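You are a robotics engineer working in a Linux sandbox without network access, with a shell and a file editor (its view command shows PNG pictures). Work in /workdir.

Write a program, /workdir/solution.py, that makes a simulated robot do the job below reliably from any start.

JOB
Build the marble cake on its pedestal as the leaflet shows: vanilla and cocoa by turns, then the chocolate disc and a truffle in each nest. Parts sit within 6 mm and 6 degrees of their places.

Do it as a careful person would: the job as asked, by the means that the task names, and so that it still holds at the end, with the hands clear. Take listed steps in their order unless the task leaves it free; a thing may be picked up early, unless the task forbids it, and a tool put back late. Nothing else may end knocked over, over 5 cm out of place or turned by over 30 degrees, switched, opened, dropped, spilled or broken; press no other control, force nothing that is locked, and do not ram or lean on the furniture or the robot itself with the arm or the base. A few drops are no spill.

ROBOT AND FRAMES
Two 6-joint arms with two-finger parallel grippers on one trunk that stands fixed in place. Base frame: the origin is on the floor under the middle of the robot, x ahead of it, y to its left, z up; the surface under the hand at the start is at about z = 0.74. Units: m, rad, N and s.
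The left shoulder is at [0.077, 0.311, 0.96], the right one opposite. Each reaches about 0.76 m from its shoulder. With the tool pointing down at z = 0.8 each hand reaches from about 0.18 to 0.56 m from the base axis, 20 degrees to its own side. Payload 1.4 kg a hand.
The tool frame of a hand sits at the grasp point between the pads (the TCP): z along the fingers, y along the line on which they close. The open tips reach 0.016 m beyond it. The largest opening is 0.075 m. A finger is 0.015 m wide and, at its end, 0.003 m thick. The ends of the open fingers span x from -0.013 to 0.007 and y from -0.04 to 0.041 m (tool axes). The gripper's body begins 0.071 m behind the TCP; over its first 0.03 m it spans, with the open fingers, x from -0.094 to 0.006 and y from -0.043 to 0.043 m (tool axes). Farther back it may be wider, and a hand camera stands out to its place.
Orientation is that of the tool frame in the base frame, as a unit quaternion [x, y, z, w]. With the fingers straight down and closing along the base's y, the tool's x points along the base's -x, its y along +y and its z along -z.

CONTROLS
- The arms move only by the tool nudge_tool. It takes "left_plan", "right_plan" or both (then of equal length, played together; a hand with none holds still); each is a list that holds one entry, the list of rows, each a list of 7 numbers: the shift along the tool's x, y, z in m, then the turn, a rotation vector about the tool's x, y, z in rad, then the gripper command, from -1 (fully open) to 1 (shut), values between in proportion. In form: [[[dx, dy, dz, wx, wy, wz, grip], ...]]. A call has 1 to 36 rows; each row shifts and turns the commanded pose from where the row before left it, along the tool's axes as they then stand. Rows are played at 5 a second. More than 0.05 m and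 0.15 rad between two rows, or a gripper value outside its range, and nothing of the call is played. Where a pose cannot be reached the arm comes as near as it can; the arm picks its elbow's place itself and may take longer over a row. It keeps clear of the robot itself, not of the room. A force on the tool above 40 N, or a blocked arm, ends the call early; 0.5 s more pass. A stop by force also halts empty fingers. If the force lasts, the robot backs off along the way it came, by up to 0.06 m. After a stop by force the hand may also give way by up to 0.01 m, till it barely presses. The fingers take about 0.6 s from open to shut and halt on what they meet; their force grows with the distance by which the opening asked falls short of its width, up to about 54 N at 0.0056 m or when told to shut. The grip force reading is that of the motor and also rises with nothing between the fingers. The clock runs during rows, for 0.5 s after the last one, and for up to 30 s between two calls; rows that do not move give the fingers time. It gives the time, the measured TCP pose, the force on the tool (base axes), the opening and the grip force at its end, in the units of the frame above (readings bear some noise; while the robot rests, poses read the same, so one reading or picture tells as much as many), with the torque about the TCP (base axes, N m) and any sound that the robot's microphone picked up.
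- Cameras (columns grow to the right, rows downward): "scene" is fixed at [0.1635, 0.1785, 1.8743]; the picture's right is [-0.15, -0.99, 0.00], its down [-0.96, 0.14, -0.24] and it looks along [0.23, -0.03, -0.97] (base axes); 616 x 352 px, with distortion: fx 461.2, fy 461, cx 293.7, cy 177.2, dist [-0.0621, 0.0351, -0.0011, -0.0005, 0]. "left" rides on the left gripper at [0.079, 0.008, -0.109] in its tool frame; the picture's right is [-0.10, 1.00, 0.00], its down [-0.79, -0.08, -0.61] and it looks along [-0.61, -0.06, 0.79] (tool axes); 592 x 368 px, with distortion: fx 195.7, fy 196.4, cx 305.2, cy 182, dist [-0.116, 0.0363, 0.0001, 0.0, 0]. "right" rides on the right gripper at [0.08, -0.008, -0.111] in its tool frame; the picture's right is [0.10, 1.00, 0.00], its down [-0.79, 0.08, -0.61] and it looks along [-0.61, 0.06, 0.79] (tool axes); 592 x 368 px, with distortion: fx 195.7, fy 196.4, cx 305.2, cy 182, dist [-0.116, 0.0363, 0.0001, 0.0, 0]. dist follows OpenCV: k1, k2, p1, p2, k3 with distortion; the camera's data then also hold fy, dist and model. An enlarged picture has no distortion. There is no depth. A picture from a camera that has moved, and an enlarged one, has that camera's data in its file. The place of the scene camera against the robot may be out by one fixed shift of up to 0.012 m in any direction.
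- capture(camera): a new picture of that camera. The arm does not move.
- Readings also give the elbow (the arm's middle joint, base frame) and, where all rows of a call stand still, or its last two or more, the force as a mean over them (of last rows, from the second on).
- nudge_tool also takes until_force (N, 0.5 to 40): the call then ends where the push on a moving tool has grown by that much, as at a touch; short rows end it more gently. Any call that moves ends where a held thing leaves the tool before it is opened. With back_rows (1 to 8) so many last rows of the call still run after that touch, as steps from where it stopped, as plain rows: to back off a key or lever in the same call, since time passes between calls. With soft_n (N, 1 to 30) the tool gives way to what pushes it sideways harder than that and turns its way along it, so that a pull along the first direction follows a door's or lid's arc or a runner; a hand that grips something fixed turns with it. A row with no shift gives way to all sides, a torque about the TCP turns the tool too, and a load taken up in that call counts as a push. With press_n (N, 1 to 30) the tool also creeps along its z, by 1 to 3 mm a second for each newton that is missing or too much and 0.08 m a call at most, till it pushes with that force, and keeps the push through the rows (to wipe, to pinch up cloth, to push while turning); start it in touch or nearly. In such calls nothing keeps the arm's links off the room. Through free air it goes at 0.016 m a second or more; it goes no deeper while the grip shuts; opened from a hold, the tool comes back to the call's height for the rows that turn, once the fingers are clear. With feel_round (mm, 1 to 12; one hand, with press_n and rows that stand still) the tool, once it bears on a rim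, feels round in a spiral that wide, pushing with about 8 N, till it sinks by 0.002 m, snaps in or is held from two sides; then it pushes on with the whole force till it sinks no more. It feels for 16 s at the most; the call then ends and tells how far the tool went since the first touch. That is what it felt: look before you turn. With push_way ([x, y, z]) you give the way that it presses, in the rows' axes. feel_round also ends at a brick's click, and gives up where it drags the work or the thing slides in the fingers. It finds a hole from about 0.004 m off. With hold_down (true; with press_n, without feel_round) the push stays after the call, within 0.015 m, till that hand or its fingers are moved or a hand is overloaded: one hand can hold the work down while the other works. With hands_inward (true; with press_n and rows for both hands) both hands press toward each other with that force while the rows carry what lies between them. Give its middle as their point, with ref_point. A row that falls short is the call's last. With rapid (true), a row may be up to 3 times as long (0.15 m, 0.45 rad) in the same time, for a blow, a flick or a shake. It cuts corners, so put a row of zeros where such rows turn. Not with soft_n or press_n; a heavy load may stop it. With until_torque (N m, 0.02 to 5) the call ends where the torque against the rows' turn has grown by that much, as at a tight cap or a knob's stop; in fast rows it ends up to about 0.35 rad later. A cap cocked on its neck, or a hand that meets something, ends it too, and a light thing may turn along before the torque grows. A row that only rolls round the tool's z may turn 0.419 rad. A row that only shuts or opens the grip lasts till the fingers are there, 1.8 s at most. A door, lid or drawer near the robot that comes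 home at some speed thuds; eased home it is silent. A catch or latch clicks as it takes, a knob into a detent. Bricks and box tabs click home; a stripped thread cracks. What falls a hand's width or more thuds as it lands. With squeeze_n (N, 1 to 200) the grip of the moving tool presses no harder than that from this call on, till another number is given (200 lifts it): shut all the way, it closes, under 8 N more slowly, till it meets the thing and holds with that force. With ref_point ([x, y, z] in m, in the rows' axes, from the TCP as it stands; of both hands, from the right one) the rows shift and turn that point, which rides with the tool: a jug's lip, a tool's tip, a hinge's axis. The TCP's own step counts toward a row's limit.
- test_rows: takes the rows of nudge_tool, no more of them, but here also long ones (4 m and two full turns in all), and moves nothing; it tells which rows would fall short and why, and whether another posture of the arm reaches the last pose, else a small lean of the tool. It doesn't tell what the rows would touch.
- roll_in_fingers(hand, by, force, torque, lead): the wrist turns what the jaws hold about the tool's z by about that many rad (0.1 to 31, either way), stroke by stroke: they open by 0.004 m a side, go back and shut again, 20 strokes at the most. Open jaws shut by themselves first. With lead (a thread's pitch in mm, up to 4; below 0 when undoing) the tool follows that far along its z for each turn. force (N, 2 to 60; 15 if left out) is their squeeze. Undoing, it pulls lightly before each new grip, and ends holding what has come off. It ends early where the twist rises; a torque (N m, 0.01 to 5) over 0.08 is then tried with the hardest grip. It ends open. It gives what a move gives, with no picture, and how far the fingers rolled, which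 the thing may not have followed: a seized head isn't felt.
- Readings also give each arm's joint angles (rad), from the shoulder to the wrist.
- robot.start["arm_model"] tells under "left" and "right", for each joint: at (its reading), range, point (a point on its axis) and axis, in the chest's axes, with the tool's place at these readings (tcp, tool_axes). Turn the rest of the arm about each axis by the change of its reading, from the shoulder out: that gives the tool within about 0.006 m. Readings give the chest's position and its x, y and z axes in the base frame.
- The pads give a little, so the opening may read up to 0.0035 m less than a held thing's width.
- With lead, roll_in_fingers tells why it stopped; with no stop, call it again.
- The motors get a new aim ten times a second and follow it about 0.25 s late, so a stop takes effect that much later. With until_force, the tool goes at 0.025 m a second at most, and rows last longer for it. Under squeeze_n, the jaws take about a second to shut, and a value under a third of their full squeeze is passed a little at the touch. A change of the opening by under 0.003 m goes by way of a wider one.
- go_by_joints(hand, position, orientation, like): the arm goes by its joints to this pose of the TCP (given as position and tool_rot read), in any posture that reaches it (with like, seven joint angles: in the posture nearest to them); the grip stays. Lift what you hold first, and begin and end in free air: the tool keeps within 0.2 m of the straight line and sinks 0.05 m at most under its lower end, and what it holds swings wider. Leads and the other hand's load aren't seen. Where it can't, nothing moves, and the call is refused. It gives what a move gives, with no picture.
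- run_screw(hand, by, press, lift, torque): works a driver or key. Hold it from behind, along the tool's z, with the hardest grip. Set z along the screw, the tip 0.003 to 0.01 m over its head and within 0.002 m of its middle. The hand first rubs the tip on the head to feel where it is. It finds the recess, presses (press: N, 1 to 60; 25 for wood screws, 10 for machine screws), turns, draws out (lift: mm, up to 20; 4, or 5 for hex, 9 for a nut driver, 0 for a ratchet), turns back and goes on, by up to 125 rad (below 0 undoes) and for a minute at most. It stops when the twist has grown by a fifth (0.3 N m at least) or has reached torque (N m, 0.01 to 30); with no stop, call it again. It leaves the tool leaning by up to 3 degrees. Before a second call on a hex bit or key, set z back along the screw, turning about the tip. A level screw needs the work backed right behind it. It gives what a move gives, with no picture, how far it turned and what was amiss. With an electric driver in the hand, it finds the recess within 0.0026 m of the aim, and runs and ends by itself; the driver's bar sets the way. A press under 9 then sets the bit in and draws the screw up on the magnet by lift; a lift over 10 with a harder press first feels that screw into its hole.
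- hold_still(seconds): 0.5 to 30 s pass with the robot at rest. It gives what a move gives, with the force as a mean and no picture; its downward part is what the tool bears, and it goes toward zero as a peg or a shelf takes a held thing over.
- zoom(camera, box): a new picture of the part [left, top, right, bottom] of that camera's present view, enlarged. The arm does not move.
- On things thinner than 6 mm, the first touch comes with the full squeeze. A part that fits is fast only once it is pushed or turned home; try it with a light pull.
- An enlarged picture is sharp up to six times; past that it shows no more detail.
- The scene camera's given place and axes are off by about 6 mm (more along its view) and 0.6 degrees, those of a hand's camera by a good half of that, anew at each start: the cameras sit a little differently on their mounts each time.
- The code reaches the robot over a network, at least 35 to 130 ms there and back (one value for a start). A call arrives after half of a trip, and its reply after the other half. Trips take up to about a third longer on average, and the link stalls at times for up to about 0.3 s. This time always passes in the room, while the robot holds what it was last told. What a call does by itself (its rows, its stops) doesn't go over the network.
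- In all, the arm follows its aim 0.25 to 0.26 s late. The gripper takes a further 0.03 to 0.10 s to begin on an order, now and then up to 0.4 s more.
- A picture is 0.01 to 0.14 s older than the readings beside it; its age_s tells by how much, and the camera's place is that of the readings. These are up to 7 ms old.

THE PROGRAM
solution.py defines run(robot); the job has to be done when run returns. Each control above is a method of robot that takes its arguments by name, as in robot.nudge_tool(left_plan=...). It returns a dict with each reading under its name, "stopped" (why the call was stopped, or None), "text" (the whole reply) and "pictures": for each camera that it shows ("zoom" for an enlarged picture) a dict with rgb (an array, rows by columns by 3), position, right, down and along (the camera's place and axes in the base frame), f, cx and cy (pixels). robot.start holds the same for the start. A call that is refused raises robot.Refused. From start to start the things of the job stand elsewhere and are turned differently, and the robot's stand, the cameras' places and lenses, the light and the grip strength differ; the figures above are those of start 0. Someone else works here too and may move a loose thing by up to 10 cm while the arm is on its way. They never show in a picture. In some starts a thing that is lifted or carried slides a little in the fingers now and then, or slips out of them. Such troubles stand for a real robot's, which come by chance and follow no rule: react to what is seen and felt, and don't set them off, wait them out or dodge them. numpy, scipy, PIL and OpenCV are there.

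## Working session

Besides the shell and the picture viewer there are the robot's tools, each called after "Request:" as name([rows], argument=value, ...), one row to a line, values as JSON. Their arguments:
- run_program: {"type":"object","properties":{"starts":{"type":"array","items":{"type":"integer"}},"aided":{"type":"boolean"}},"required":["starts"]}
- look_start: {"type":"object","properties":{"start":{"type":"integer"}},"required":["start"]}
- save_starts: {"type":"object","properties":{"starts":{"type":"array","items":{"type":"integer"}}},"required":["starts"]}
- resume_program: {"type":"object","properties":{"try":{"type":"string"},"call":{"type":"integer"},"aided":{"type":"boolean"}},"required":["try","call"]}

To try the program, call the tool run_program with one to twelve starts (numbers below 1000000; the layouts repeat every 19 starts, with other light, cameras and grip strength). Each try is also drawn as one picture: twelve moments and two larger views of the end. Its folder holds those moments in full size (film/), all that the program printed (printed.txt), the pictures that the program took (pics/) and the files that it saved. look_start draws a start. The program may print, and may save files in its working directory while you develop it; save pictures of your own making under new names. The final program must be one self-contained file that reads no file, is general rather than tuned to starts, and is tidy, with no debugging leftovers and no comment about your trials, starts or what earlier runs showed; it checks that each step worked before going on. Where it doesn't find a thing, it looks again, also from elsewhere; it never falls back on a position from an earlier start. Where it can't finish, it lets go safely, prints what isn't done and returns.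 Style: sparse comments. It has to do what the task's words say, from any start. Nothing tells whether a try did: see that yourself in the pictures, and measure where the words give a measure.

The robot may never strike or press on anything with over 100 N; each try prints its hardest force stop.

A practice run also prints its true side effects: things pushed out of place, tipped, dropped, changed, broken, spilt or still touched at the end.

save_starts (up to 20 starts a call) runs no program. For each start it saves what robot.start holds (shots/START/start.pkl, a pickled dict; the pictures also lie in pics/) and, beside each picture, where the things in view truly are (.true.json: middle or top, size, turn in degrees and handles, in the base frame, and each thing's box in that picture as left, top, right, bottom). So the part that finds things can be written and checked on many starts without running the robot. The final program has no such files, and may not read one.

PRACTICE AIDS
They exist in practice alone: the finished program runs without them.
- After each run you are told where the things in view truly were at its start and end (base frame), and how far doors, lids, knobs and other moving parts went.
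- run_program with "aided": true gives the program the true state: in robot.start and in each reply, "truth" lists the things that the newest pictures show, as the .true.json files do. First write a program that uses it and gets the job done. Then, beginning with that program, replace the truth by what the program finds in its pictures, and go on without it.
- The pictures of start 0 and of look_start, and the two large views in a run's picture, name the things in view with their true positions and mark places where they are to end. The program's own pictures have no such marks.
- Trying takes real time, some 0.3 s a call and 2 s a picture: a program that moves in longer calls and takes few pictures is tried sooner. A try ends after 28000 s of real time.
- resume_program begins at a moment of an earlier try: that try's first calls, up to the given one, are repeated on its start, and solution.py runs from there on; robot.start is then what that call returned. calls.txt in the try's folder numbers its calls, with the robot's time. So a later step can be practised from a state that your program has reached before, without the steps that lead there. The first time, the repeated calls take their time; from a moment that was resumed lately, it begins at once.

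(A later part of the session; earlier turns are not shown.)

View /workdir/my/a.png

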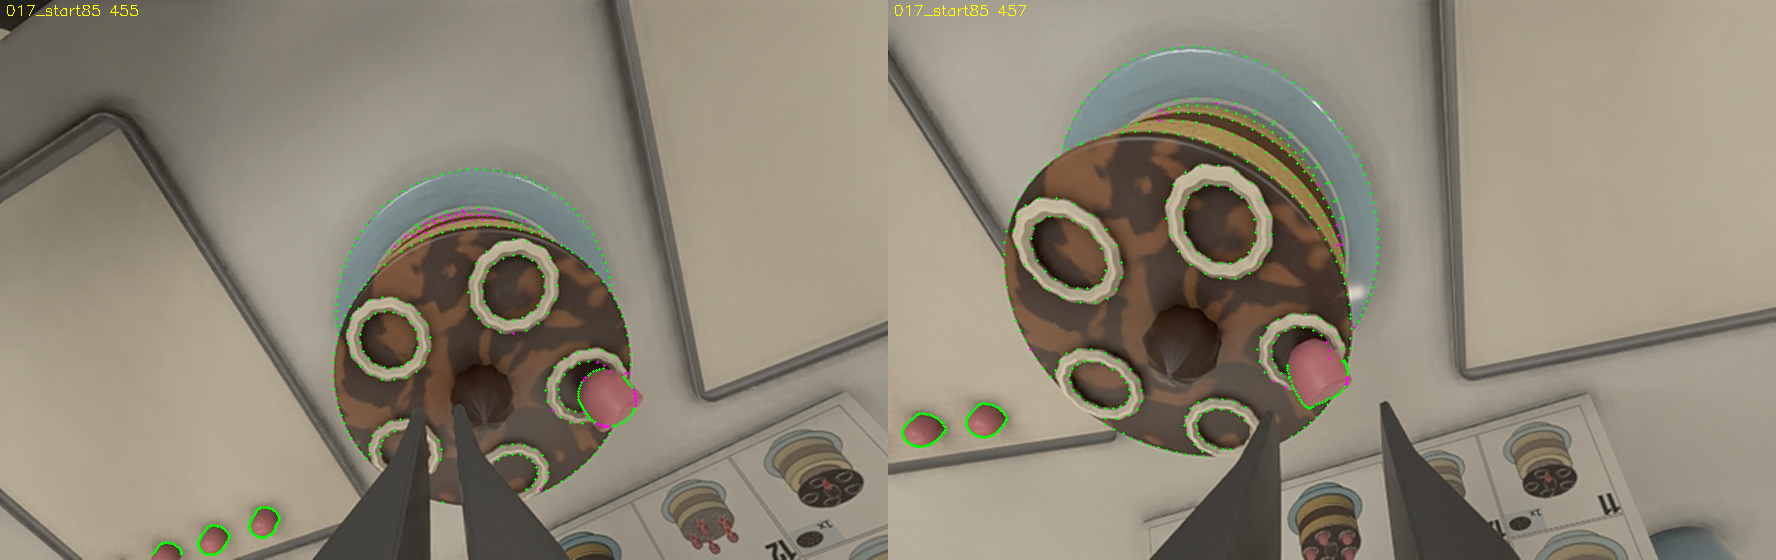

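```bash
cd /workdir && wc -l src/*.py cake.py && cat src/5_job.py
```

```text
   268 src/1_geo.py
   176 src/2_vis.py
   253 src/3_arm.py
   307 src/4_world.py
   405 src/5_job.py
    94 src/dev.py
  1409 cake.py
  2912 total
# The job. Tolerances are for a twist: across twice, height, tilt twice, turn.

SQUEEZE = 16
FINGER_ROOM, RELEASE_ROOM = 0.014, 0.009
AT_GRASP = np.array([0.0015, 0.0015, 0.0012, 0.035, 0.035, 0.06])
OVER_SEAT = np.array([0.001, 0.001, 0.002, 0.03, 0.03, 0.06])
AT_RELEASE = np.array([0.0011, 0.0011, 0.0013, 0.035, 0.035, 0.06])
TRIES = 10
# Places to look from: the hand, its swing and its distance from the shoulder.
LOOKOUTS = [("left", -0.6, 0.39), ("left", 0.0, 0.27), ("left", 0.5, 0.39),
            ("right", 0.6, 0.39), ("right", 0.3, 0.27), ("right", -0.05, 0.39),
            ("right", 0.25, 0.39), ("right", 0.75, 0.29), ("left", 0.7, 0.26), ("left", 0.9, 0.39),
            ("left", -0.1, 0.39), ("left", -0.7, 0.29), ("right", -0.3, 0.27), ("right", -0.45, 0.39)]
PARKED = {"left": 0.2, "right": -0.2}
Grasp = namedtuple("Grasp", "cost tool anchor tilt plunge")
COST = attrgetter("cost")


def pad_anchor(tilt, depth):
    """Middle of the pads at a depth above their lowest corner, with the tool tilted outward."""
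    x, _, z = (PAD @ ry(tilt)).T
    lowest, level = z.argmax(), z.max() - depth
    ends = [np.interp(level, z[side], x[side]) for side in (slice(lowest + 1), slice(None, lowest - 1, -1))]
    return ry(tilt) @ [np.mean(ends), 0, level]


def footing(kind, hold):
    """What a held part is set down on: its underside, or an edge if the hand cannot turn it quite upright."""
    tilt = np.arctan2(-hold[0, 2], -hold[2, 2])
    if -0.55 < tilt < 0.92:
        return hold
    short = np.clip(tilt, -0.55, 0.7) - tilt
    axes = ry(short) @ hold[:3, :3]
    return pose(axes, hold[:3, 3] - axes[:, 2] * kind.radius * abs(np.sin(short)))


class Baker:
    def __init__(self, robot):
        self.left, self.right = Arm(robot, "left"), Arm(robot, "right")
        self.left.other, self.right.other = self.right, self.left
        self.world = World([self.left, self.right])
        self.tries = Counter()

    # What belongs where

    def misfit(self, part, index):
        """How far the part is from its seat, as a share of what the job allows."""
        if part not in self.world.standing:
            return np.inf
        shift = norm(twist(part.pose, self.world.seat_near(index, part.pose))[:3])
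        turn = np.angle(complex(*part.pose[:2, 0]) ** len(NESTS)) / len(NESTS) if part.kind is DISC else 0
        return max(shift / 0.006, np.degrees(np.hypot(lean(part.pose), turn)) / 6)

    def choices(self):
        return list(filter(self.world.is_due, self.world.standing))

    def review(self):
        """Counts as built just those parts that were seen in their places."""
        built = self.world.built
        built[:] = [part for i, part in enumerate(built) if part.kind is not TRUFFLE or self.misfit(part, i) < 1]
        for part in self.choices():
            if self.world.is_due(part) and self.misfit(part, len(built)) < min(0.5 + 0.1 * self.tries[len(built)], 1):
                built.append(part)

    # Planning

    def pose_cost(self, arm, tool, hand, skip):
        q = arm.solve(tool)
        room = min(arm.chain.room(q), arm.chain.room(arm.solve(raised(tool, 0.04))))
        if room < 0.03 or q[2] > 2.5:
            return np.inf
        points = arm.chain.bulk(tool, hand)
        gaps = self.world.gaps(points, skip)
        if gaps.min() < -0.002 or points[:, 2].min() < TABLE - 0.003:
            return np.inf
        return 3 * np.sum(ramp(gaps, 0.012, 0) ** 2) + ramp(room, 0.3, 0) ** 2 + 0.3 * q[5] ** 2 + q[4] ** 2

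    def best_turn(self, arm, part, hold, seat):
        """The cost and the turn about the seat's axis with which the part is best put there."""
        count = len(NESTS) if part.kind is DISC else 24
        hand, foot = hand_points(part.kind.width + RELEASE_ROOM), footing(part.kind, hold)
        turns = [pose(rz(k * 2 * np.pi / count)) for k in range(count)]
        costs = [self.pose_cost(arm, seat @ turn @ inv(foot), hand, part) for turn in turns]
        return min(costs) + 30 * lean(inv(foot) @ hold) ** 2, turns[np.argmin(costs)]

    def best_grasp(self, arm, part, seat, near=None):
        """The best way to take the part to that seat, preferring a tool pose like the one given."""
        kind, best = part.kind, Grasp(np.inf, None, None, 0, 0)
        opening = kind.width + FINGER_ROOM
        hand = hand_points(opening)
        swept = [(x, sign * y, 0.016) for x in (-0.008, -0.001, 0.006) for sign in (-1, 1)
                 for y in np.linspace(kind.width / 2, opening / 2 + 0.003, 4)]
        from_rim = self.world.rim_distances()
        tilts, slants = [0.1, 0.0, 0.2, 0.3, 0.4, 0.5, 0.6, 0.7, 0.8], [0]
        if part.lies:
            stand = pose(rz(bearing(part.pose[:3, 2])), apply(part.pose, 0.35 * kind.height * UP))
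            rolls, depth, plunge = (0, np.pi), 0.005, kind.radius + 0.005
            tilts += [-0.15, -0.3, -0.45, -0.55]
            seat = self.free_spot(arm, part)
        else:
            axes = leaning(part.pose[:3, 2]) @ rz(bearing(part.centre - arm.chain.base))
            stand = pose(axes, apply(part.pose, (kind.tips + kind.depth) * UP))
            rolls, depth, plunge = np.arange(-1.75, 1.8, 0.25), kind.depth, kind.top - kind.tips
            slants += [0.15, 0.3] if kind is TRUFFLE else []

        def option(tilt, slant, side, roll):
            axes = stand[:3, :3] @ rz(roll) @ rx(-slant * np.sign(roll)) @ ry(-tilt) @ DOWN
            anchor = pad_anchor(tilt, depth)
            tool = pose(axes, apply(stand, slant * kind.radius * UP) + side * axes[:, 1] - axes @ anchor)
            tips = apply(tool, swept)
            cells = np.clip((tips - GRID[0, 0])[:, :2] / CELL + 0.5, 0, np.array(from_rim.shape) - 1).astype(int)
            on_rim = ramp(from_rim[tuple(cells.T)], 0.006, 0) * ramp(tips[:, 2] - TABLE, 0.018, TRAY_RIM)
            cost = 8 * ((tilt - 0.1) ** 2 + slant ** 2) + on_rim.max() + 15 * on_rim.mean()
            cost += 0 if near is None else ramp(norm(twist(tool, near) / np.repeat([0.03, 0.3], 3)), 0, 1)
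            return Grasp(cost + self.pose_cost(arm, tool, hand, part), tool, anchor, tilt, plunge)

        for tilt, slant, side in itertools.product(tilts, slants, {-kind.off_axis, kind.off_axis}):
            if 8 * ((tilt - 0.1) ** 2 + slant ** 2) > best.cost:
                continue
            options = sorted((option(tilt, slant, side, roll) for roll in rolls), key=COST)
            for grasp in options[:4 if kind is DISC or part.lies else 1]:
                if grasp.cost < best.cost:
                    cost = grasp.cost + self.best_turn(arm, part, inv(grasp.tool) @ part.pose, seat)[0]
                    best = min(best, grasp._replace(cost=cost), key=COST)
        return best

    def free_spot(self, arm, part):
        """A bare place on the table that this hand and the left one reach."""
        smooth = (self.world.ground < 0.2).astype(np.uint8)
        room = CELL * cv2.distanceTransform(np.pad(smooth, 1), cv2.DIST_L2, 3)[1:-1, 1:-1] - part.kind.radius
        cost = 20 * ramp(room, 0.012, -0.01) + 3 * ramp(GRID[..., 0], 0.32, 0.2)
        for thing in self.world.standing:
            if thing is not part:
                gap = cell_distances(thing.centre) - thing.kind.radius - part.kind.radius
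                cost += 10 * ramp(gap, 0.05, 0) ** 3 + 100 * ramp(gap, 0.01, 0)
        for base in (self.left.chain.base, arm.chain.base):
            cost += 300 * np.maximum(abs(cell_distances(base) - 0.34) - 0.03, 0) ** 2
        return pose(origin=GRID[np.unravel_index(cost.argmin(), cost.shape)] + TRAY_FLOOR * UP)

    def clearance(self, arm, tool):
        """How far the hand in that pose and what it holds are from the standing things and from the table."""
        points = hand_points(max(arm.gap, arm.opening))
        if arm.held:
            points = np.vstack([points, apply(arm.hold, arm.held.kind.faces)])
        points = arm.chain.bulk(tool, points)
        return self.world.gaps(points).min(), points[:, 2].min() - TABLE

    # Moves

    def travel(self, arm, goal):
        """Swings the hand to the goal, as high as it must to pass over everything."""
        first, last = arm.links, arm.solve(goal)
        count = int(max(abs(last - first).max() / 0.1, norm(twist(goal, arm.tool)[:3]) / 0.025)) + 2
        way = [arm.tool_at(first + (last - first) * share) for share in np.linspace(0, 1, count)]
        lifts = np.zeros(count)
        for i in range(1, count - 1):
            lifts[i] = max(TRAY_RIM + 0.012 - self.clearance(arm, way[i])[1], 0)
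            while lifts[i] < 0.25 and self.clearance(arm, raised(way[i], lifts[i]))[0] < 0.016:
                lifts[i] += 0.005
        rows_apart = np.maximum(abs(np.arange(count) - np.arange(count)[:, None]) - 1, 0)
        lifts = np.max(lifts - 0.02 * rows_apart, 1)
        way = ([raised(way[0], lift) for lift in np.arange(0.015, lifts[0], 0.015)]
               + [raised(tool, lift) for tool, lift in zip(way, lifts)][int(lifts[0] == 0):]
               + [raised(way[-1], lift) for lift in np.arange(0, lifts[-1], 0.015)[::-1]])
        arm.drive([arm.solve(tool) for tool in way])

    def overlook(self, arm, swing, out):
        axes = rz(swing)
        place = [*(arm.chain.base + out * axes[:, 0])[:2], TABLE + 0.2]
        self.travel(arm, pose(axes @ ry(0.39 - out) @ DOWN, place))

    def make_way(self, for_arm):
        other = for_arm.other
        if other.q[0] / PARKED[other.side] < -0.5:
            self.overlook(other, PARKED[other.side], 0.3)

    def lookouts(self, frame):
        arm = self.left if frame[1, 3] > -0.03 else self.right
        way = frame[:2, 3] - arm.chain.base[:2]
        return [(arm.side, bearing(way) + aside, np.clip(norm(way) - 0.02, 0.26, 0.39)) for aside in (-0.2, 0.2)]

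    def look_from(self, side, swing, out):
        arm = getattr(self, side)
        self.make_way(arm)
        self.overlook(arm, swing, out)
        self.world.look(arm, WIDE)

    def search(self):
        """Looks where missing things were last seen, then all over the table, until all are found."""
        world = self.world
        lost = [thing.last_pose for thing in world.things if thing.pose is None and thing.last_pose is not None]
        for lookout in itertools.chain(*map(self.lookouts, lost), LOOKOUTS):
            if world.known != world.things:
                self.look_from(*lookout)

    def pick(self, arm, part, seat):
        kind, world = part.kind, self.world
        self.make_way(arm)
        arm.gap = kind.width + FINGER_ROOM
        grasp = None
        for attempt in range(5):
            if part.pose is None:
                raise Setback(f"the {part} is not where it was")
            grasp = self.best_grasp(arm, part, seat, grasp and grasp.tool)
            if grasp.tool is None:
                part.forget()
                raise Setback(f"the {arm.side} hand has no way to take the {part}")
            hover = raised(grasp.tool, grasp.plunge + 0.022)
            if attempt and arm.within(np.eye(4), hover, np.repeat([0.012, 0.12], 3)):
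                break
            self.travel(arm, hover)
            world.look(arm, WIDE)
        else:
            raise Setback(f"the hand did not get over the {part}")
        pads = pose(origin=grasp.anchor)
        on_part = inv(part.pose) @ grasp.tool @ pads
        arm.settle(pads, raised(part.pose @ on_part, grasp.plunge + 0.005), 2 * AT_GRASP, 4)
        world.look(arm, WIDE if kind.radius > 0.03 else CLOSE)
        if part.pose is None or not arm.within(pads, part.pose @ on_part, np.array([0.005, 0.005, 0.04] + [0.25] * 3)):
            raise Setback(f"the {part} is not where it was")
        arm.settle(pads, raised(part.pose @ on_part, 0.002), AT_GRASP, 1)
        arm.settle(pads, part.pose @ on_part, AT_GRASP, 7)
        if not arm.within(pads, part.pose @ on_part, 2.5 * AT_GRASP):
            raise Setback(f"the fingers did not get round the {part}")
        arm.set_gap(0, squeeze_n=SQUEEZE)
        if not -0.005 < arm.opening - kind.width < 0.0015:
            world.doubt([part])
            raise Setback(f"the fingers missed the {part} or took more than it")
        world.vacate(part)
        arm.held, arm.hold, arm.hold_lost = part, inv(arm.tool) @ part.pose, False
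        arm.hold[1, 3] -= (arm.hold @ on_part)[1, 3]
        lever = carried(arm.hold[:3, 3] - grasp.anchor)
        arm.hold_cov = lever @ np.diag(np.square([0.001, 0.0007, 0.0007, 0.025, 0.02, 0.04])) @ lever.T
        arm.glide(raised(arm.tool, 0.025))
        self.check_hold(arm)

    def check_hold(self, arm):
        part, was_lost = arm.held, arm.hold_lost
        if not arm.grips:
            raise Setback(f"the {part} has slipped from the fingers")
        self.world.look(arm, CLOSE if part.kind is TRUFFLE else WIDE)
        if arm.hold_lost and not was_lost:
            raise Setback(f"the {part} has turned in the fingers")

    def place(self, arm, seat, rim):
        """Lowers the held part into seat(), past a rim of that height, and lets go."""
        part, world, deep = arm.held, self.world, rim > 0.01
        nested = world.built[len(world.built) // 3 * 3:] if rim else []

        def foot():
            return footing(part.kind, arm.hold)

        def release_height():
            tips = apply(inv(foot()), hand_points(arm.opening))[:, 2].min()
            return max(rim + (0.005 if deep else 0.003) - tips, 0.0013)

        def goal(height):
            return raised(seat() @ turn, height)

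        cost, turn = self.best_turn(arm, part, arm.hold, raised(seat(), release_height()))
        if cost == np.inf:
            raise Setback(f"the {arm.side} hand has no way to put down the {part}")
        self.travel(arm, goal(rim + 0.02) @ inv(foot()))
        self.check_hold(arm)
        for _ in range(4):
            if self.pose_cost(arm, goal(rim + 0.0035) @ inv(foot()), hand_points(arm.opening), part) == np.inf:
                raise Setback(f"the {arm.side} hand has no room to put down the {part}")
            arm.settle(foot(), goal(rim + 0.0035), OVER_SEAT, 6 if rim else 1)
            self.check_hold(arm)
            if arm.within(foot(), goal(rim + 0.0035), OVER_SEAT * (1.3 if rim else 3)):
                break
        else:
            raise Setback(f"the {part} did not come to rest over its place")
        end = goal(release_height())
        if deep:
            arm.settle(foot(), goal(rim - 0.008), OVER_SEAT, 1)
            if (arm.tool @ foot())[2, 3] > goal(rim - 0.003)[2, 3]:
                raise Setback(f"the {part} caught on the rim")
            end[:2, 3] = world.pedestal.pose[:2, 3]  # draws a layer that lies off centre back to the middle
        arm.settle(foot(), end, AT_RELEASE, 6)
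        world.doubt(nested)
        self.check_hold(arm)
        end[2, 3] = goal(release_height())[2, 3]
        arm.settle(foot(), end, 1.7 * AT_RELEASE, 3)
        if not arm.within(foot(), end, 3 * AT_RELEASE):
            raise Setback(f"the {part} did not go into its place")
        self.release(arm)
        world.put(part, pose(goal(0)[:3, :3], [*part.pose[:2, 3], goal(0)[2, 3]]), spread(0.002, 0.001, 0.02, 0.05))
        world.doubt(nested)
        world.look(arm, WIDE)

    @staticmethod
    def release(arm):
        kind = arm.held.kind
        top = apply(arm.tool @ arm.hold, circles([kind.radius], (0, kind.top)))[:, 2].max()
        arm.set_gap(kind.width + RELEASE_ROOM)
        arm.held = None
        arm.glide(raised(arm.tool, top + 0.02 - apply(arm.tool, hand_points(arm.gap))[:, 2].min()))

    def put_aside(self, arm):
        spot = self.free_spot(arm, arm.held)
        self.make_way(arm)
        self.place(arm, lambda: spot, 0)

    def free(self, arm):
        """Gets a hand clear and empty after a setback."""
        if arm.gap == 0:
            arm.set_gap(0)
            if arm.held and not arm.grips:
                arm.held.pose = arm.tool @ arm.hold
                arm.held.forget()
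                arm.held = None
            if not arm.held:
                arm.set_gap(arm.opening + RELEASE_ROOM)
        if min(self.clearance(arm, arm.tool)) < 0.02:
            arm.glide(raised(arm.tool, 0.04))
        arm.take_aim()
        if arm.held:
            self.put_aside(arm)

    # The course of the work

    def fetch(self, part, seat):
        """Gets the part into the left hand, by way of the right one if it lies far off."""
        grasp = self.best_grasp(self.left, part, seat)
        if part.pose[1, 3] < 0.1 and (grasp.tool is None or grasp.tilt > 0.35 or part.lies):
            spot = self.free_spot(self.right, part)
            if self.best_grasp(self.right, part, spot).cost < grasp.cost:
                self.pick(self.right, part, spot)
                self.put_aside(self.right)
        self.pick(self.left, part, seat)

    def add(self, index):
        kind, left = RECIPE[index][0], self.left
        if not self.choices():
            raise Setback(f"the {Thing(*RECIPE[index])} was not found")
        part = min(self.choices(), key=lambda thing: (thing.ground[2] < TABLE + 0.02, self.tries[thing] // 3,
                                                      norm(thing.centre - left.chain.base)))
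        self.tries[part] += 1
        seat = self.world.vacancies()[0]
        self.fetch(part, raised(seat, max(kind.rim - kind.tips + 0.003, 0)))
        if footing(kind, left.hold) is left.hold:
            self.place(left, lambda: self.world.seat_near(index, seat), kind.rim)
        else:
            self.put_aside(left)

    def step(self, hands_free):
        """Adds the next part or looks the finished cake over; tells whether it is done."""
        built = self.world.built
        index = len(built)
        for arm in (self.right, self.left):
            if not hands_free:
                self.free(arm)
            if not arm.calibrated:
                arm.calibrate()
        self.search()
        if index == len(RECIPE) or (built and self.tries[index] > 2):
            for lookout in self.lookouts(self.world.pedestal.pose):
                self.look_from(*lookout)
        self.review()
        if len(built) < len(RECIPE):
            self.add(len(built))
            self.review()
            return False
        return index == len(RECIPE)

    def build(self):
        built, hands_free, done, trouble = self.world.built, False, False, None
        while not done and self.tries[len(built)] < TRIES:
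            self.tries[len(built)] += 1
            try:
                done, hands_free = self.step(hands_free), True
                trouble = "a part would not stay in its place"
            except Setback as setback:
                hands_free, trouble = False, setback
        if len(built) < len(RECIPE):
            missing = ", ".join(str(Thing(*entry)) for entry in RECIPE[len(built):])
            print(f"Stopped, as {trouble}. Not in place: {missing}.")
        for index, part in enumerate(built):
            if self.misfit(part, index) > 1:
                print(f"Part {index + 1}, the {part}, is out of place.")

    def withdraw(self, arm):
        """Parks the hand; what it cannot put aside is lowered onto whatever lies beneath it."""
        with suppress(Setback):
            self.free(arm)
        with suppress(Setback):
            if arm.held:
                low = arm.tool
                while min(self.clearance(arm, low)) > 0.005:
                    low = raised(low, -0.002)
                arm.glide(low)
        with suppress(Setback):
            if arm.held:
                self.release(arm)
            self.overlook(arm, PARKED[arm.side], 0.3)


def run(robot):
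    baker = Baker(robot)
    try:
        baker.build()
    finally:
        baker.withdraw(baker.right)
        baker.withdraw(baker.left)
```

```bash
cd /workdir && cat src/3_arm.py; cat mk.sh; ls runs
```

```text
# Moving.

# For each joint: how far it stops short of its command, its shortest slip, and its link's play.
SLACK = np.array([6, 22, 15, 14, 12, 14]) / 1000
SLIP = np.array([2.5, 6, 4, 7, 7, 7]) / 1000
PLAY = np.array([2.7, 1.7, 0.3, 1.2, 2.5, 1.7]) / 1000
AIM_SCATTER = 0.0009
# Spread of the reading errors: joint zeros, tool twist, base twist, sag and a part that drifts.
DRIFT = np.repeat([0.0005, 0.002], 3)
ARM_ERRORS = np.r_[0.015, 0.015, 0.015, 0.045, 0.025, 0.015, 0.002, 0.002, 0.002, 0.008, 0.008, 0.06,
                   0.008, 0.004, 0.004, 0.005, 0.015, 0.005, 0.025, 0.035, 0.05, DRIFT]


class Chain:
    """An arm as its motors read it: swing, shoulder, elbow, wrist pitch, wrist sway and roll."""

    JOINTS = [0, 1, 3, 4, 5, 6]

    def __init__(self, start, side):
        model = start["arm_model"][side]
        points = np.array(model["point"])[self.JOINTS] + start["chest position"]
        axes = np.array(model["axis"])[self.JOINTS]
        tool = pose(np.transpose(model["tool_axes"]), np.add(model["tcp"], start["chest position"]))
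        wrist = points[5] + axes[5] * ((points[4] - points[5]) @ axes[5])
        self.base = np.r_[points[0, :2], points[1, 2]]
        self.links = norm(np.diff([self.base, *points[1:4], wrist], axis=0), axis=1)
        self.wrist = apply(inv(tool), wrist)
        q = self.joints(tool)
        signs = np.sign(np.sum(axes * self.forward(q)[1][3:].T, 1))
        travel = (np.array(model["range"]).T - model["at"])[:, self.JOINTS]
        self.low, self.high = np.sort(q + signs * travel, 0) + [[0.04], [-0.04]]
        self.low[2] = 0.45

    def joints(self, tool):
        offset, upper, fore, hand = self.links
        x, y, z = apply(tool, self.wrist) - self.base
        swing = np.arctan2(y, x)
        m = rz(-swing) @ tool[:3, :3] @ DOWN
        pitch, sway, roll = np.arctan2(m[0, 2], m[2, 2]), -np.arcsin(m[1, 2]), np.arctan2(m[1, 0], m[1, 1])
        out, up = np.hypot(x, y) - offset + hand * np.sin(pitch), z + hand * np.cos(pitch)
        elbow = np.arccos(np.clip((out ** 2 + up ** 2 - upper ** 2 - fore ** 2) / (2 * upper * fore), -1, 0.9))
        shoulder = np.arctan2(out, up) - np.arctan2(fore * np.sin(elbow), upper + fore * np.cos(elbow))
        return np.array([swing, shoulder, elbow, pitch - shoulder - elbow, sway, roll])

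    def forward(self, q):
        """The tool's pose and its twist for a turn of each joint."""
        swing, pitch = rz(q[0]), q[1:4].sum()
        angles = np.array([np.pi / 2, q[1], q[1] + q[2], pitch + np.pi])
        links = np.outer(self.links * np.sin(angles), swing[:, 0]) + np.outer(self.links * np.cos(angles), UP)
        points = self.base + np.cumsum(links, 0)
        pitched = swing @ ry(pitch)
        axes = pitched @ rx(q[4]) @ rz(q[5]) @ DOWN
        tcp = points[3] - axes @ self.wrist
        hinges = np.array([UP, swing[:, 1], swing[:, 1], swing[:, 1], pitched[:, 0], -axes[:, 2]])
        levers = tcp - np.array([self.base, *points, points[3]])
        return pose(axes, tcp), np.hstack([np.cross(hinges, levers), hinges]).T

    def bulk(self, tool, hand):
        """Points of the hand, given in the tool frame, and of the wrist's motor, in the base frame."""
        q = self.joints(tool)
        wrist = pose(rz(q[0]) @ ry(q[1:4].sum()), apply(tool, self.wrist))
        return np.vstack([apply(tool, hand), apply(wrist, MOTOR)])

    def room(self, q):
        """How far the joints are from their nearest limit."""
        return min((q - self.low).min(), (self.high - q).min())


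class Arm:
    def __init__(self, robot, side):
        self.robot, self.side = robot, side
        self.chain = Chain(robot.start, side)
        self.errors = np.zeros(len(ARM_ERRORS))
        self.slack, self.lessons = np.array([SLACK, SLACK]), np.ones((2, 6))
        self.other = self.slot = self.held = self.hold = self.hold_cov = None
        self.gap = self.opening = 0.075
        self.aim, self.angles = self.reading(robot.start), robot.start[side + "_joint angles"]
        self.calibrated = self.hold_lost = False
        self.q = self.q_seen = self.chain.joints(self.aim)
        picture = robot.start["pictures"][side]
        self.white = white_level(picture["rgb"])
        self.mount = self.given_mount = inv(self.aim) @ camera_pose(picture)

    def reading(self, reply):
        axes = Rotation.from_quat(reply[self.side + "_tool_rot"]).as_matrix()
        return pose(axes, reply[self.side + "_position"])

    def note(self, reply):
        self.q = self.chain.joints(self.reading(reply))
        self.opening, self.angles = reply[self.side + "_opening"], reply[self.side + "_joint angles"]

    def error_model(self, q):
        """The pose that is read at q, and the tool's twist for each reading error."""
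        read, joints = self.chain.forward(q)
        upper, fore = self.chain.links[1:3] * np.sin([q[1], q[1] + q[2]])
        hand = -0.065 * np.sin(q[1:4].sum())
        sag = joints[:, 1:4] * [1.5 * upper + fore + hand, fore + hand, hand]
        tool, base = np.kron(np.eye(2), read[:3, :3]), carried(read[:3, 3] - self.chain.base)
        return read, np.hstack([joints, tool, base, sag, np.eye(6)])

    def tool_at(self, q):
        read, effects = self.error_model(q)
        return shifted(read, effects @ self.errors)

    def solve(self, tool):
        q = self.chain.joints(tool)
        for _ in range(2):
            q = self.chain.joints(shifted(tool, -self.error_model(q)[1] @ self.errors))
        return q

    @property
    def lead(self):
        return self.chain.joints(self.aim) - self.q

    @property
    def links(self):
        return self.q - PLAY * np.clip(self.lead / SLACK, -1, 1)

    @property
    def tool(self):
        return self.tool_at(self.links)

    @property
    def grips(self):
        return abs(self.opening - self.held.kind.width) < 0.005

    def call(self, control, **arguments):
        try:
            return control(**arguments)
        except self.robot.Refused as refusal:
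            raise Setback(f"a call for the {self.side} arm was refused: {refusal}") from refusal

    def picture(self, box):
        picture = self.call(self.robot.zoom, camera=self.side, box=box)["pictures"]["zoom"]
        self.q = self.chain.joints(camera_pose(picture) @ inv(self.given_mount))
        return View(picture, self.white, self.mount)

    def calibrate(self):
        """Finds the camera's place on the hand from the edges of the fingers."""
        cov = np.diag(np.square([0.002, 0.002, 0.005, 0.004, 0.004, 0.004]))
        to_tool = carried(-self.mount[:3, 3]) @ np.kron(np.eye(2), self.mount[:3, :3])
        cov = to_tool @ cov @ to_tool.T
        for gap in (0.075, 0.045, 0.012):
            self.set_gap(gap)
            view = self.picture(CLOSE)
            match = view.fit(lambda tool: view.finger_outline(tool, gap), np.eye(4), cov, 0.005)
            if match.share > 0.5:
                self.mount, cov = inv(shifted(np.eye(4), match.step)) @ self.mount, match.cov
        self.calibrated = True

    def take_aim(self):
        """Makes sure of the commanded pose by giving it outright; the hand must be in free air."""
        aim = self.chain.forward(np.clip(self.q, self.chain.low, self.chain.high))[0]
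        with suppress(self.robot.Refused):
            self.note(self.robot.go_by_joints(hand=self.side, position=aim[:3, 3].tolist(), like=list(self.angles),
                                              orientation=Rotation.from_matrix(aim[:3, :3]).as_quat().tolist()))
            self.aim, self.slack[:], self.lessons[:] = aim, SLACK, 1

    def play(self, aims, **options):
        for first in range(0, len(aims), 36):
            rows = []
            for aim in aims[first:first + 36]:
                rows.append([*twist(inv(self.aim) @ aim, np.eye(4)).tolist(), float(1 - self.gap / 0.0375)])
                self.aim = aim
            reply = self.call(self.robot.nudge_tool, **{self.side + "_plan": [rows]}, **options)
            self.note(reply)
            if reply["stopped"] or "out of reach" in reply["text"]:
                for arm in (self, self.other):  # a stop resets both commanded poses
                    arm.note(reply)
                    arm.aim = arm.reading(reply)
                raise Setback(f"the {self.side} arm stopped: {reply['stopped'] or 'out of reach'}")

    def set_gap(self, gap, **options):
        self.gap = min(gap, 0.075)
        self.play([self.aim] * 3, **options)

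    def drive(self, waypoints):
        """Takes the links through the waypoints, each joint's command leading by its friction."""
        joints, before, q = np.arange(6), self.q, self.links
        middle, band = (self.slack[1] - self.slack[0]) / 2, 0.15 * self.slack.sum(0)
        lead = np.clip(self.lead, middle - band, middle + band) + self.q - q
        commands, moved = [self.chain.joints(self.aim)], np.zeros(6)
        for target in waypoints:
            way = np.sign(target - q) * (abs(target - q) > 1e-4)
            moved = np.where(way, way, moved)
            lead = np.where(way, way * (self.slack[(way > 0) * 1, joints] + PLAY), lead)
            if len(commands) == 1 and len(waypoints) > 1:
                commands.append(q + lead * np.where(way, 0.8, 1))
            commands.append(target + lead)
            q = target
        commands, aims = np.clip(commands, self.chain.low, self.chain.high), []
        for a, b in zip(commands, commands[1:]):
            step = twist(self.chain.forward(b)[0], self.chain.forward(a)[0])
            count = int(max(norm(step[:3]) / 0.04, norm(step[3:]) / 0.13, abs(b - a).max() / 0.15)) + 1
            aims += [self.chain.forward(a + (b - a) * (i + 1) / count)[0] for i in range(count)]
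        self.play(aims + aims[-1:])
        for j in np.nonzero(moved)[0]:
            case = int(moved[j] > 0), j
            self.lessons[case] += 1
            surplus = np.clip(self.lead[j] * moved[j] - self.slack[case], -0.015, 0.015)
            stuck = abs(self.q[j] - before[j]) < SLIP[j] / 3
            self.slack[case] += SLIP[j] / 6 if stuck else surplus / min(self.lessons[case], 5)
        self.slack = np.clip(self.slack, 0, 2.5 * SLACK)

    def glide(self, tool, stride=0.01):
        """A short straight move."""
        start = self.tool
        way = twist(tool, start)
        count = int(max(norm(way[:3]) / stride, norm(way[3:]) / 0.08)) + 1
        self.drive([self.solve(shifted(start, way * (i + 1) / count)) for i in range(count)])

    def adjust(self, point, goal, tolerance):
        """Steps a frame that rides on the tool to the goal, by the joints that add the least scatter."""
        q, tool = self.links, self.tool
        error = twist(goal, tool @ point)
        jacobian = self.chain.forward(q)[1]
        slopes = carried(tool[:3, :3] @ point[:3, 3]) @ jacobian / tolerance[:, None]
        scatter = np.c_[AIM_SCATTER * inv(jacobian)[:, :3], np.diag(0.35 * SLIP)]

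        def turns(used, wanted):
            chosen = slopes * used
            return np.linalg.solve(chosen.T @ chosen + 25 * np.eye(6), chosen.T @ wanted)

        def plan(used):
            step = turns(used, error / tolerance)
            for _ in range(2):
                short = used & (abs(step) < SLIP)
                step, used = np.where(short, np.sign(step) * SLIP, step), used & ~short
                step += turns(used, error / tolerance - slopes @ step)
            return step

        def expected_miss(step):
            miss = np.c_[error / tolerance - slopes @ step, (slopes * (step != 0)) @ scatter]
            return np.sum(miss ** 2) + 25 * step @ step

        subsets = np.array(list(itertools.product((False, True), repeat=6)))[1:]
        step = min(map(plan, subsets), key=expected_miss)
        rest = twist(goal, self.tool_at(q + step) @ point)
        step += turns(abs(step) > SLIP, rest / tolerance)
        count = int(norm(error[:3]) / 0.005) + 1
        self.drive([q + step * (i + 1) / count for i in range(count)])

    def within(self, point, goal, tolerance):
        error = twist(goal, self.tool @ point) / tolerance
        return max(norm(error[:2]), abs(error[2]), norm(error[3:5]), abs(error[5])) < 1

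    def settle(self, point, goal, tolerance, tries):
        for done in range(tries):
            if self.within(point, goal, tolerance * (1 + 0.06 * done)):
                break
            self.adjust(point, goal, tolerance)


cd /workdir; cat src/[1-9]_*.py > cake.py; cat cake.py src/dev.py > cakedev.py
cat > solution.py <<'F'
import os, sys
os.environ['OPENBLAS_NUM_THREADS']='1'
sys.path.insert(0,'/workdir')
from cakedev import run
F
python -c "import cakedev"
002_start0
003_start8
004_start0
004_start15
004_start5
004_start9
005_start0
005_start15
005_start21
005_start31
005_start5
005_start9
006_start0
006_start5
007_start5
008_start20
008_start23
008_start29
008_start34
008_start37
008_start40
009_start38
009_start39
009_start41
009_start42
009_start44
009_start45
009_start46
009_start47
009_start49
009_start52
009_start55
009_start59
010_start39
010_start44
010_start52
010_start55
011_start39
011_start44
011_start52
011_start55
012_start57
012_start60
012_start62
012_start64
012_start65
012_start67
012_start68
012_start69
012_start70
012_start72
012_start73
012_start75
013_start100
013_start101
013_start102
013_start103
013_start104
013_start105
013_start106
013_start107
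013_start108
013_start109
013_start110
013_start111
014_start103
014_start108
014_start111
015_start103
015_start108
015_start111
015_start70
015_start74
015_start76
015_start77
015_start78
015_start80
016_start100
017_start81
017_start82
017_start85
017_start86
017_start90
017_start94
```

```bash
cd /workdir && cat src/1_geo.py
```

```text
"""Builds the marble cake with the left hand; the right hand passes on what lies out of its reach.

The hand cameras follow the outline of every part, and one Kalman filter holds the places of
the parts together with the errors of both arms' readings.
"""
import itertools
from collections import Counter, namedtuple
from contextlib import suppress
from operator import attrgetter, itemgetter

import cv2
import numpy as np
from numpy.linalg import inv, norm
from scipy.spatial.transform import Rotation

TABLE, TRAY_FLOOR, TRAY_RIM = 0.74, 0.003, 0.011
DOWN = np.diag([-1.0, 1.0, -1.0])
UP = np.array([0.0, 0.0, 1.0])
PLAIN, VANILLA, COCOA, MARBLED, PINK, BLUE, BLACK = range(7)
COLOUR_NAMES = ("plain", "vanilla", "cocoa", "chocolate", "pink", "blue", "black")


class Setback(Exception):
    """A step did not work out and may be tried again."""


# Geometry. A twist is a shift of a frame's origin followed by a rotation vector, in base axes.

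def rot(vector):
    return cv2.Rodrigues(np.array(vector, float))[0]


def rx(angle):
    return rot([angle, 0, 0])


def ry(angle):
    return rot([0, angle, 0])


def rz(angle):
    return rot([0, 0, angle])


def pose(axes=np.eye(3), origin=(0, 0, 0)):
    frame = np.eye(4)
    frame[:3, :3], frame[:3, 3] = axes, origin
    return frame


def apply(frame, points):
    return np.asarray(points) @ frame[:3, :3].T + frame[:3, 3]


def unit(vectors):
    return vectors / (norm(vectors, axis=-1, keepdims=True) + 1e-12)


def twist(goal, start):
    turn = Rotation.from_matrix(goal[:3, :3] @ start[:3, :3].T).as_rotvec()
    return np.r_[goal[:3, 3] - start[:3, 3], turn]


def shifted(frame, by):
    return pose(rot(by[3:]) @ frame[:3, :3], frame[:3, 3] + by[:3])


def raised(frame, height):
    return pose(frame[:3, :3], frame[:3, 3] + height * UP)


def carried(lever):
    """Maps a twist to the twist of a point that rides along at that lever."""
    matrix = np.eye(6)
    matrix[:3, 3:] = [[0, lever[2], -lever[1]], [-lever[2], 0, lever[0]], [lever[1], -lever[0], 0]]
    return matrix


def lean(frame):
    return np.arccos(np.clip(frame[2, 2], -1, 1))


def leaning(axis):
    """The shortest rotation that takes the vertical to that axis."""
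    return rot(unit(np.cross(UP, axis)) * np.arccos(np.clip(axis[2], -1, 1)))


def bearing(vector):
    return np.arctan2(vector[1], vector[0])


def apart(a, b):
    return norm(a[:2, 3] - b[:2, 3])


def ramp(value, zero, one):
    return np.clip((value - zero) / (one - zero), 0, 1)


def lattice(*axes):
    return np.array(list(itertools.product(*axes)))


def circles(radii, heights):
    angle, radius, height = lattice(np.arange(24) * np.pi / 12, radii, heights).T
    return np.c_[radius * np.cos(angle), radius * np.sin(angle), height]


# Shapes. A thing's frame lies in the middle of its underside.

class Solid:
    """A closed (radius, height) profile in mm, turned about an upright axis."""

    def __init__(self, profile, count, plain=False, at=(0, 0, 0)):
        self.corners = np.array(profile) / 1000
        self.sides = np.roll(self.corners, -1, 0) - self.corners
        self.normals = unit(self.sides[:, ::-1] * [1, -1])
        self.count, self.plain, self.at = count, plain, np.array(at)
        radii, heights = self.corners.T
        self.middle = UP * (heights.min() + heights.max()) / 2
        self.bound = np.hypot(radii, heights - self.middle[2]).max()

    def contour(self, eye):
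        """Points where the surface turns away from the eye, and the way outward at each."""
        eye = eye - self.at
        away, to_eye = max(np.hypot(*eye[:2]), 1e-9), bearing(eye)
        (r, z), (nr, nz) = self.corners.T, self.normals.T
        angles = np.arange(self.count) * 2 * np.pi / self.count
        facing = nr * (away * np.cos(angles - to_eye)[:, None] - r) + nz * (eye[2] - z) > 0
        i, k = np.nonzero((facing != np.roll(facing, 1, 1)) & (r > 0))
        out = np.c_[np.cos(angles[i]), np.sin(angles[i])]
        points = np.c_[out * r[k, None], z[k]]
        normals = unit(np.cross(np.c_[-out[:, 1], out[:, 0], 0 * k], points - eye))
        mean = (self.normals + np.roll(self.normals, 1, 0))[k]
        normals *= np.sign(np.sum(normals * np.c_[out * mean[:, :1], mean[:, 1]], 1))[:, None]
        rows = [np.c_[points, normals]]
        spacing = 2 * np.pi * r.max() / self.count
        for k in np.nonzero((abs(nr) > 1e-6) & (r + self.sides[:, 0] / 2 > 0))[0]:
            cosine = (r[k] - nz[k] * (eye[2] - z[k]) / nr[k]) / away
            count = round(norm(self.sides[k]) / spacing) if abs(cosine) < 1 else 0
            for j, sign in itertools.product(range(count), (1, -1)):
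                radius, height = self.corners[k] + self.sides[k] * (j + 0.5) / count
                angle = to_eye + sign * np.arccos(cosine)
                c, s = np.cos(angle), np.sin(angle)
                rows.append([radius * c, radius * s, height, nr[k] * c, nr[k] * s, nz[k]])
        rows = np.vstack(rows)
        return rows[:, :3] + self.at, rows[:, 3:]

    def cast(self, eye, rays):
        """Distance along each ray to the surface."""
        eye = eye - self.at
        depths = np.full(len(rays), np.inf)
        middle = self.middle - eye
        near = middle @ middle - (rays @ middle) ** 2 < self.bound ** 2
        if not near.any():
            return depths
        flat, rise = rays[near, :2], rays[near, 2:]
        a, b, c = np.sum(flat ** 2, 1)[:, None], flat @ eye[:2, None], eye[:2] @ eye[:2]
        (r, z), (dr, dz) = self.corners.T, self.sides.T
        with np.errstate(all="ignore"):
            to_plane = (z - eye[2]) / rise
            on_plane = (np.sqrt(a * to_plane ** 2 + 2 * b * to_plane + c) - r) / dr
            p, q = r + dr / dz * (eye[2] - z), dr / dz * rise
            a, b, c = a - q * q, b - p * q, c - p * p
            to_cone = (-b - np.sign(dz) * np.sqrt(b * b - a * c)) / a
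            depth = np.where(dz == 0, to_plane, to_cone)
            share = np.where(dz == 0, on_plane, (eye[2] + to_cone * rise - z) / dz)
        hit = (share >= 0) & (share <= 1) & (depth > 0)
        depths[near] = np.where(hit, depth, np.inf).min(1)
        return depths


def ring(hole, radius, count):
    inner = [(hole + 2.2, 28), (hole, 25.8), (hole, 1.7), (hole + 1.7, 0)] if hole else [(0, 28), (0, 0)]
    return Solid([(radius - 1.7, 0), (radius, 1.7), (radius, 25.8), (radius - 2.2, 28)] + inner, count)


class Kind:
    """A sort of thing: its look, its bulk as tubes (hole, radius, height) and how it is handled.

    It is pinched over a width at a distance from its axis, with the fingertips at a height
    and the pads bearing a depth above them. Its seat in the cake may have a rim.
    """

    def __init__(self, name, solids, tubes, pinch=(0, 0, 0, 0), rim=0):
        self.name, self.solids, self.tubes = name, solids, np.array(tubes) / 1000
        self.hole, self.radius, self.height = self.tubes[0]
        self.top = self.tubes[:, 2].max()
        self.faces = circles(np.linspace(self.hole, self.radius, 4), (0, self.height))
        self.width, self.off_axis, self.tips, self.depth = np.array(pinch) / 1000
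        self.rim = rim / 1000


NESTS = [rz(k * 2 * np.pi / 5) @ [0.046, 0, 0] for k in range(5)]
NEST_PROFILE = [(13.2, 7), (16.1, 7), (17.3, 8.4), (16.1, 10.3), (13.2, 10.3), (12, 8.4)]
DISC_PROFILE = [(0, 0), (65.5, 0), (66, 1), (66, 3.8), (64.8, 5), (12.5, 5), (12.5, 19), (9, 27), (0, 35)]
DOME_PROFILE = [(10.6 * np.cos(a), 11 + 11.3 * np.sin(a)) for a in np.arange(8) * np.pi / 16]

PEDESTAL = Kind("pedestal", [Solid([(0, 30), (60, 30), (81, 35), (84, 38.5), (83, 40), (0, 40)], 120),
                             Solid([(0, 0), (55.5, 0), (55.5, 5), (30, 20), (30, 30), (0, 30)], 4),
                             Solid([(65.8, 40), (67.3, 40), (67.3, 40.1), (65.8, 40.1)], 48, True)],
                [(0, 84, 40)])
LARGE = Kind("large ring", [ring(44.5, 65, 96)], [(44.5, 65, 28)], (21, 54.75, 11, 13))
SMALL = Kind("small ring", [ring(22.8, 43, 72)], [(23, 43, 28)], (20.5, 33, 18, 7), 28)
CORE = Kind("core", [ring(0, 21.4, 60)], [(0, 21.4, 28)], (42.5, 0, 18, 5), 28)
DISC = Kind("disc", [Solid(DISC_PROFILE, 96)] + [Solid(NEST_PROFILE, 20, True, at) for at in NESTS],
            [(0, 66, 10.4), (0, 12.5, 35)], (26, 0, 10, 4))
TRUFFLE = Kind("truffle", [Solid([(0, 0), (10.6, 0), *DOME_PROFILE, (0, 22.3)], 48)],
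               [(0, 10.6, 22.3)], (21, 0, 5, 3), 5.4)

RECIPE = [(LARGE, VANILLA), (SMALL, COCOA), (CORE, VANILLA),
          (LARGE, COCOA), (SMALL, VANILLA), (CORE, COCOA),
          (LARGE, VANILLA), (SMALL, COCOA), (CORE, VANILLA),
          (DISC, MARBLED)] + [(TRUFFLE, PINK)] * len(NESTS)


class Thing:
    def __init__(self, kind, colour):
        self.kind, self.colour = kind, colour
        self.pose = self.last_pose = self.slot = None

    @property
    def centre(self):
        return apply(self.pose, UP * self.kind.height / 2)

    @property
    def lies(self):
        return lean(self.pose) > 1.0

    @property
    def ground(self):
        """The point under its centre, at the height where it rests."""
        angle = lean(self.pose)
        return self.centre - UP * (self.kind.height / 2 * abs(np.cos(angle)) + self.kind.radius * np.sin(angle))

    def forget(self):
        self.pose, self.last_pose = None, self.pose

    def __str__(self):
        return f"{self.kind.name} ({COLOUR_NAMES[self.colour]})"


# Sections of a finger in the tool frame: z, the span in x, the span in y beyond the pad.
FINGER = [(0.016, (-0.008, 0.0057), (0, 0.003)), (-0.011, (-0.030, 0.006), (0, 0.008)),
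          (-0.055, (-0.070, 0.006), (0.002, 0.022)), (-0.067, (-0.094, 0.006), (0.002, 0.022))]
FINGER_EDGE = np.array([(-36, 1, -19), (-7.9, 0, 16), (5.7, 0, 16), (5.8, 2.7, 16),
                        (5.85, 7.5, -11.3), (6.2, 15.8, -32)]) / 1000
PAD = np.array([(-21.7, 0, -1), (-7.9, 0, 16), (5.7, 0, 16), (5.7, 0, -1)]) / 1000
BODY = lattice(np.linspace(-0.094, 0.006, 6), np.linspace(-0.06, 0.06, 7), (-0.068, -0.13))
CAMERA = lattice((0.04, 0.075, 0.11), (-0.024, 0, 0.024), (-0.105, -0.14))
MOTOR = lattice(np.linspace(-0.02, 0.1, 8), np.linspace(-0.035, 0.035, 5), (-0.035, 0))  # from the wrist


def finger_pieces(opening):
    """Pairs of neighbouring sections of both fingers, four corners each."""
    for sign in (-1, 1):
        cuts = np.array([[(x, sign * (opening / 2 + y), z) for x in xs for y in ys] for z, xs, ys in FINGER])
        yield from zip(cuts, cuts[1:])


def hand_points(opening):
    points = [BODY, CAMERA]
    for (low, high), share in itertools.product(finger_pieces(opening), (0, 0.25, 0.5, 0.75)):
        cut = low + share * (high - low)
        points += [cut, (cut[:2] + cut[2:]) / 2]
    return np.vstack(points)
```

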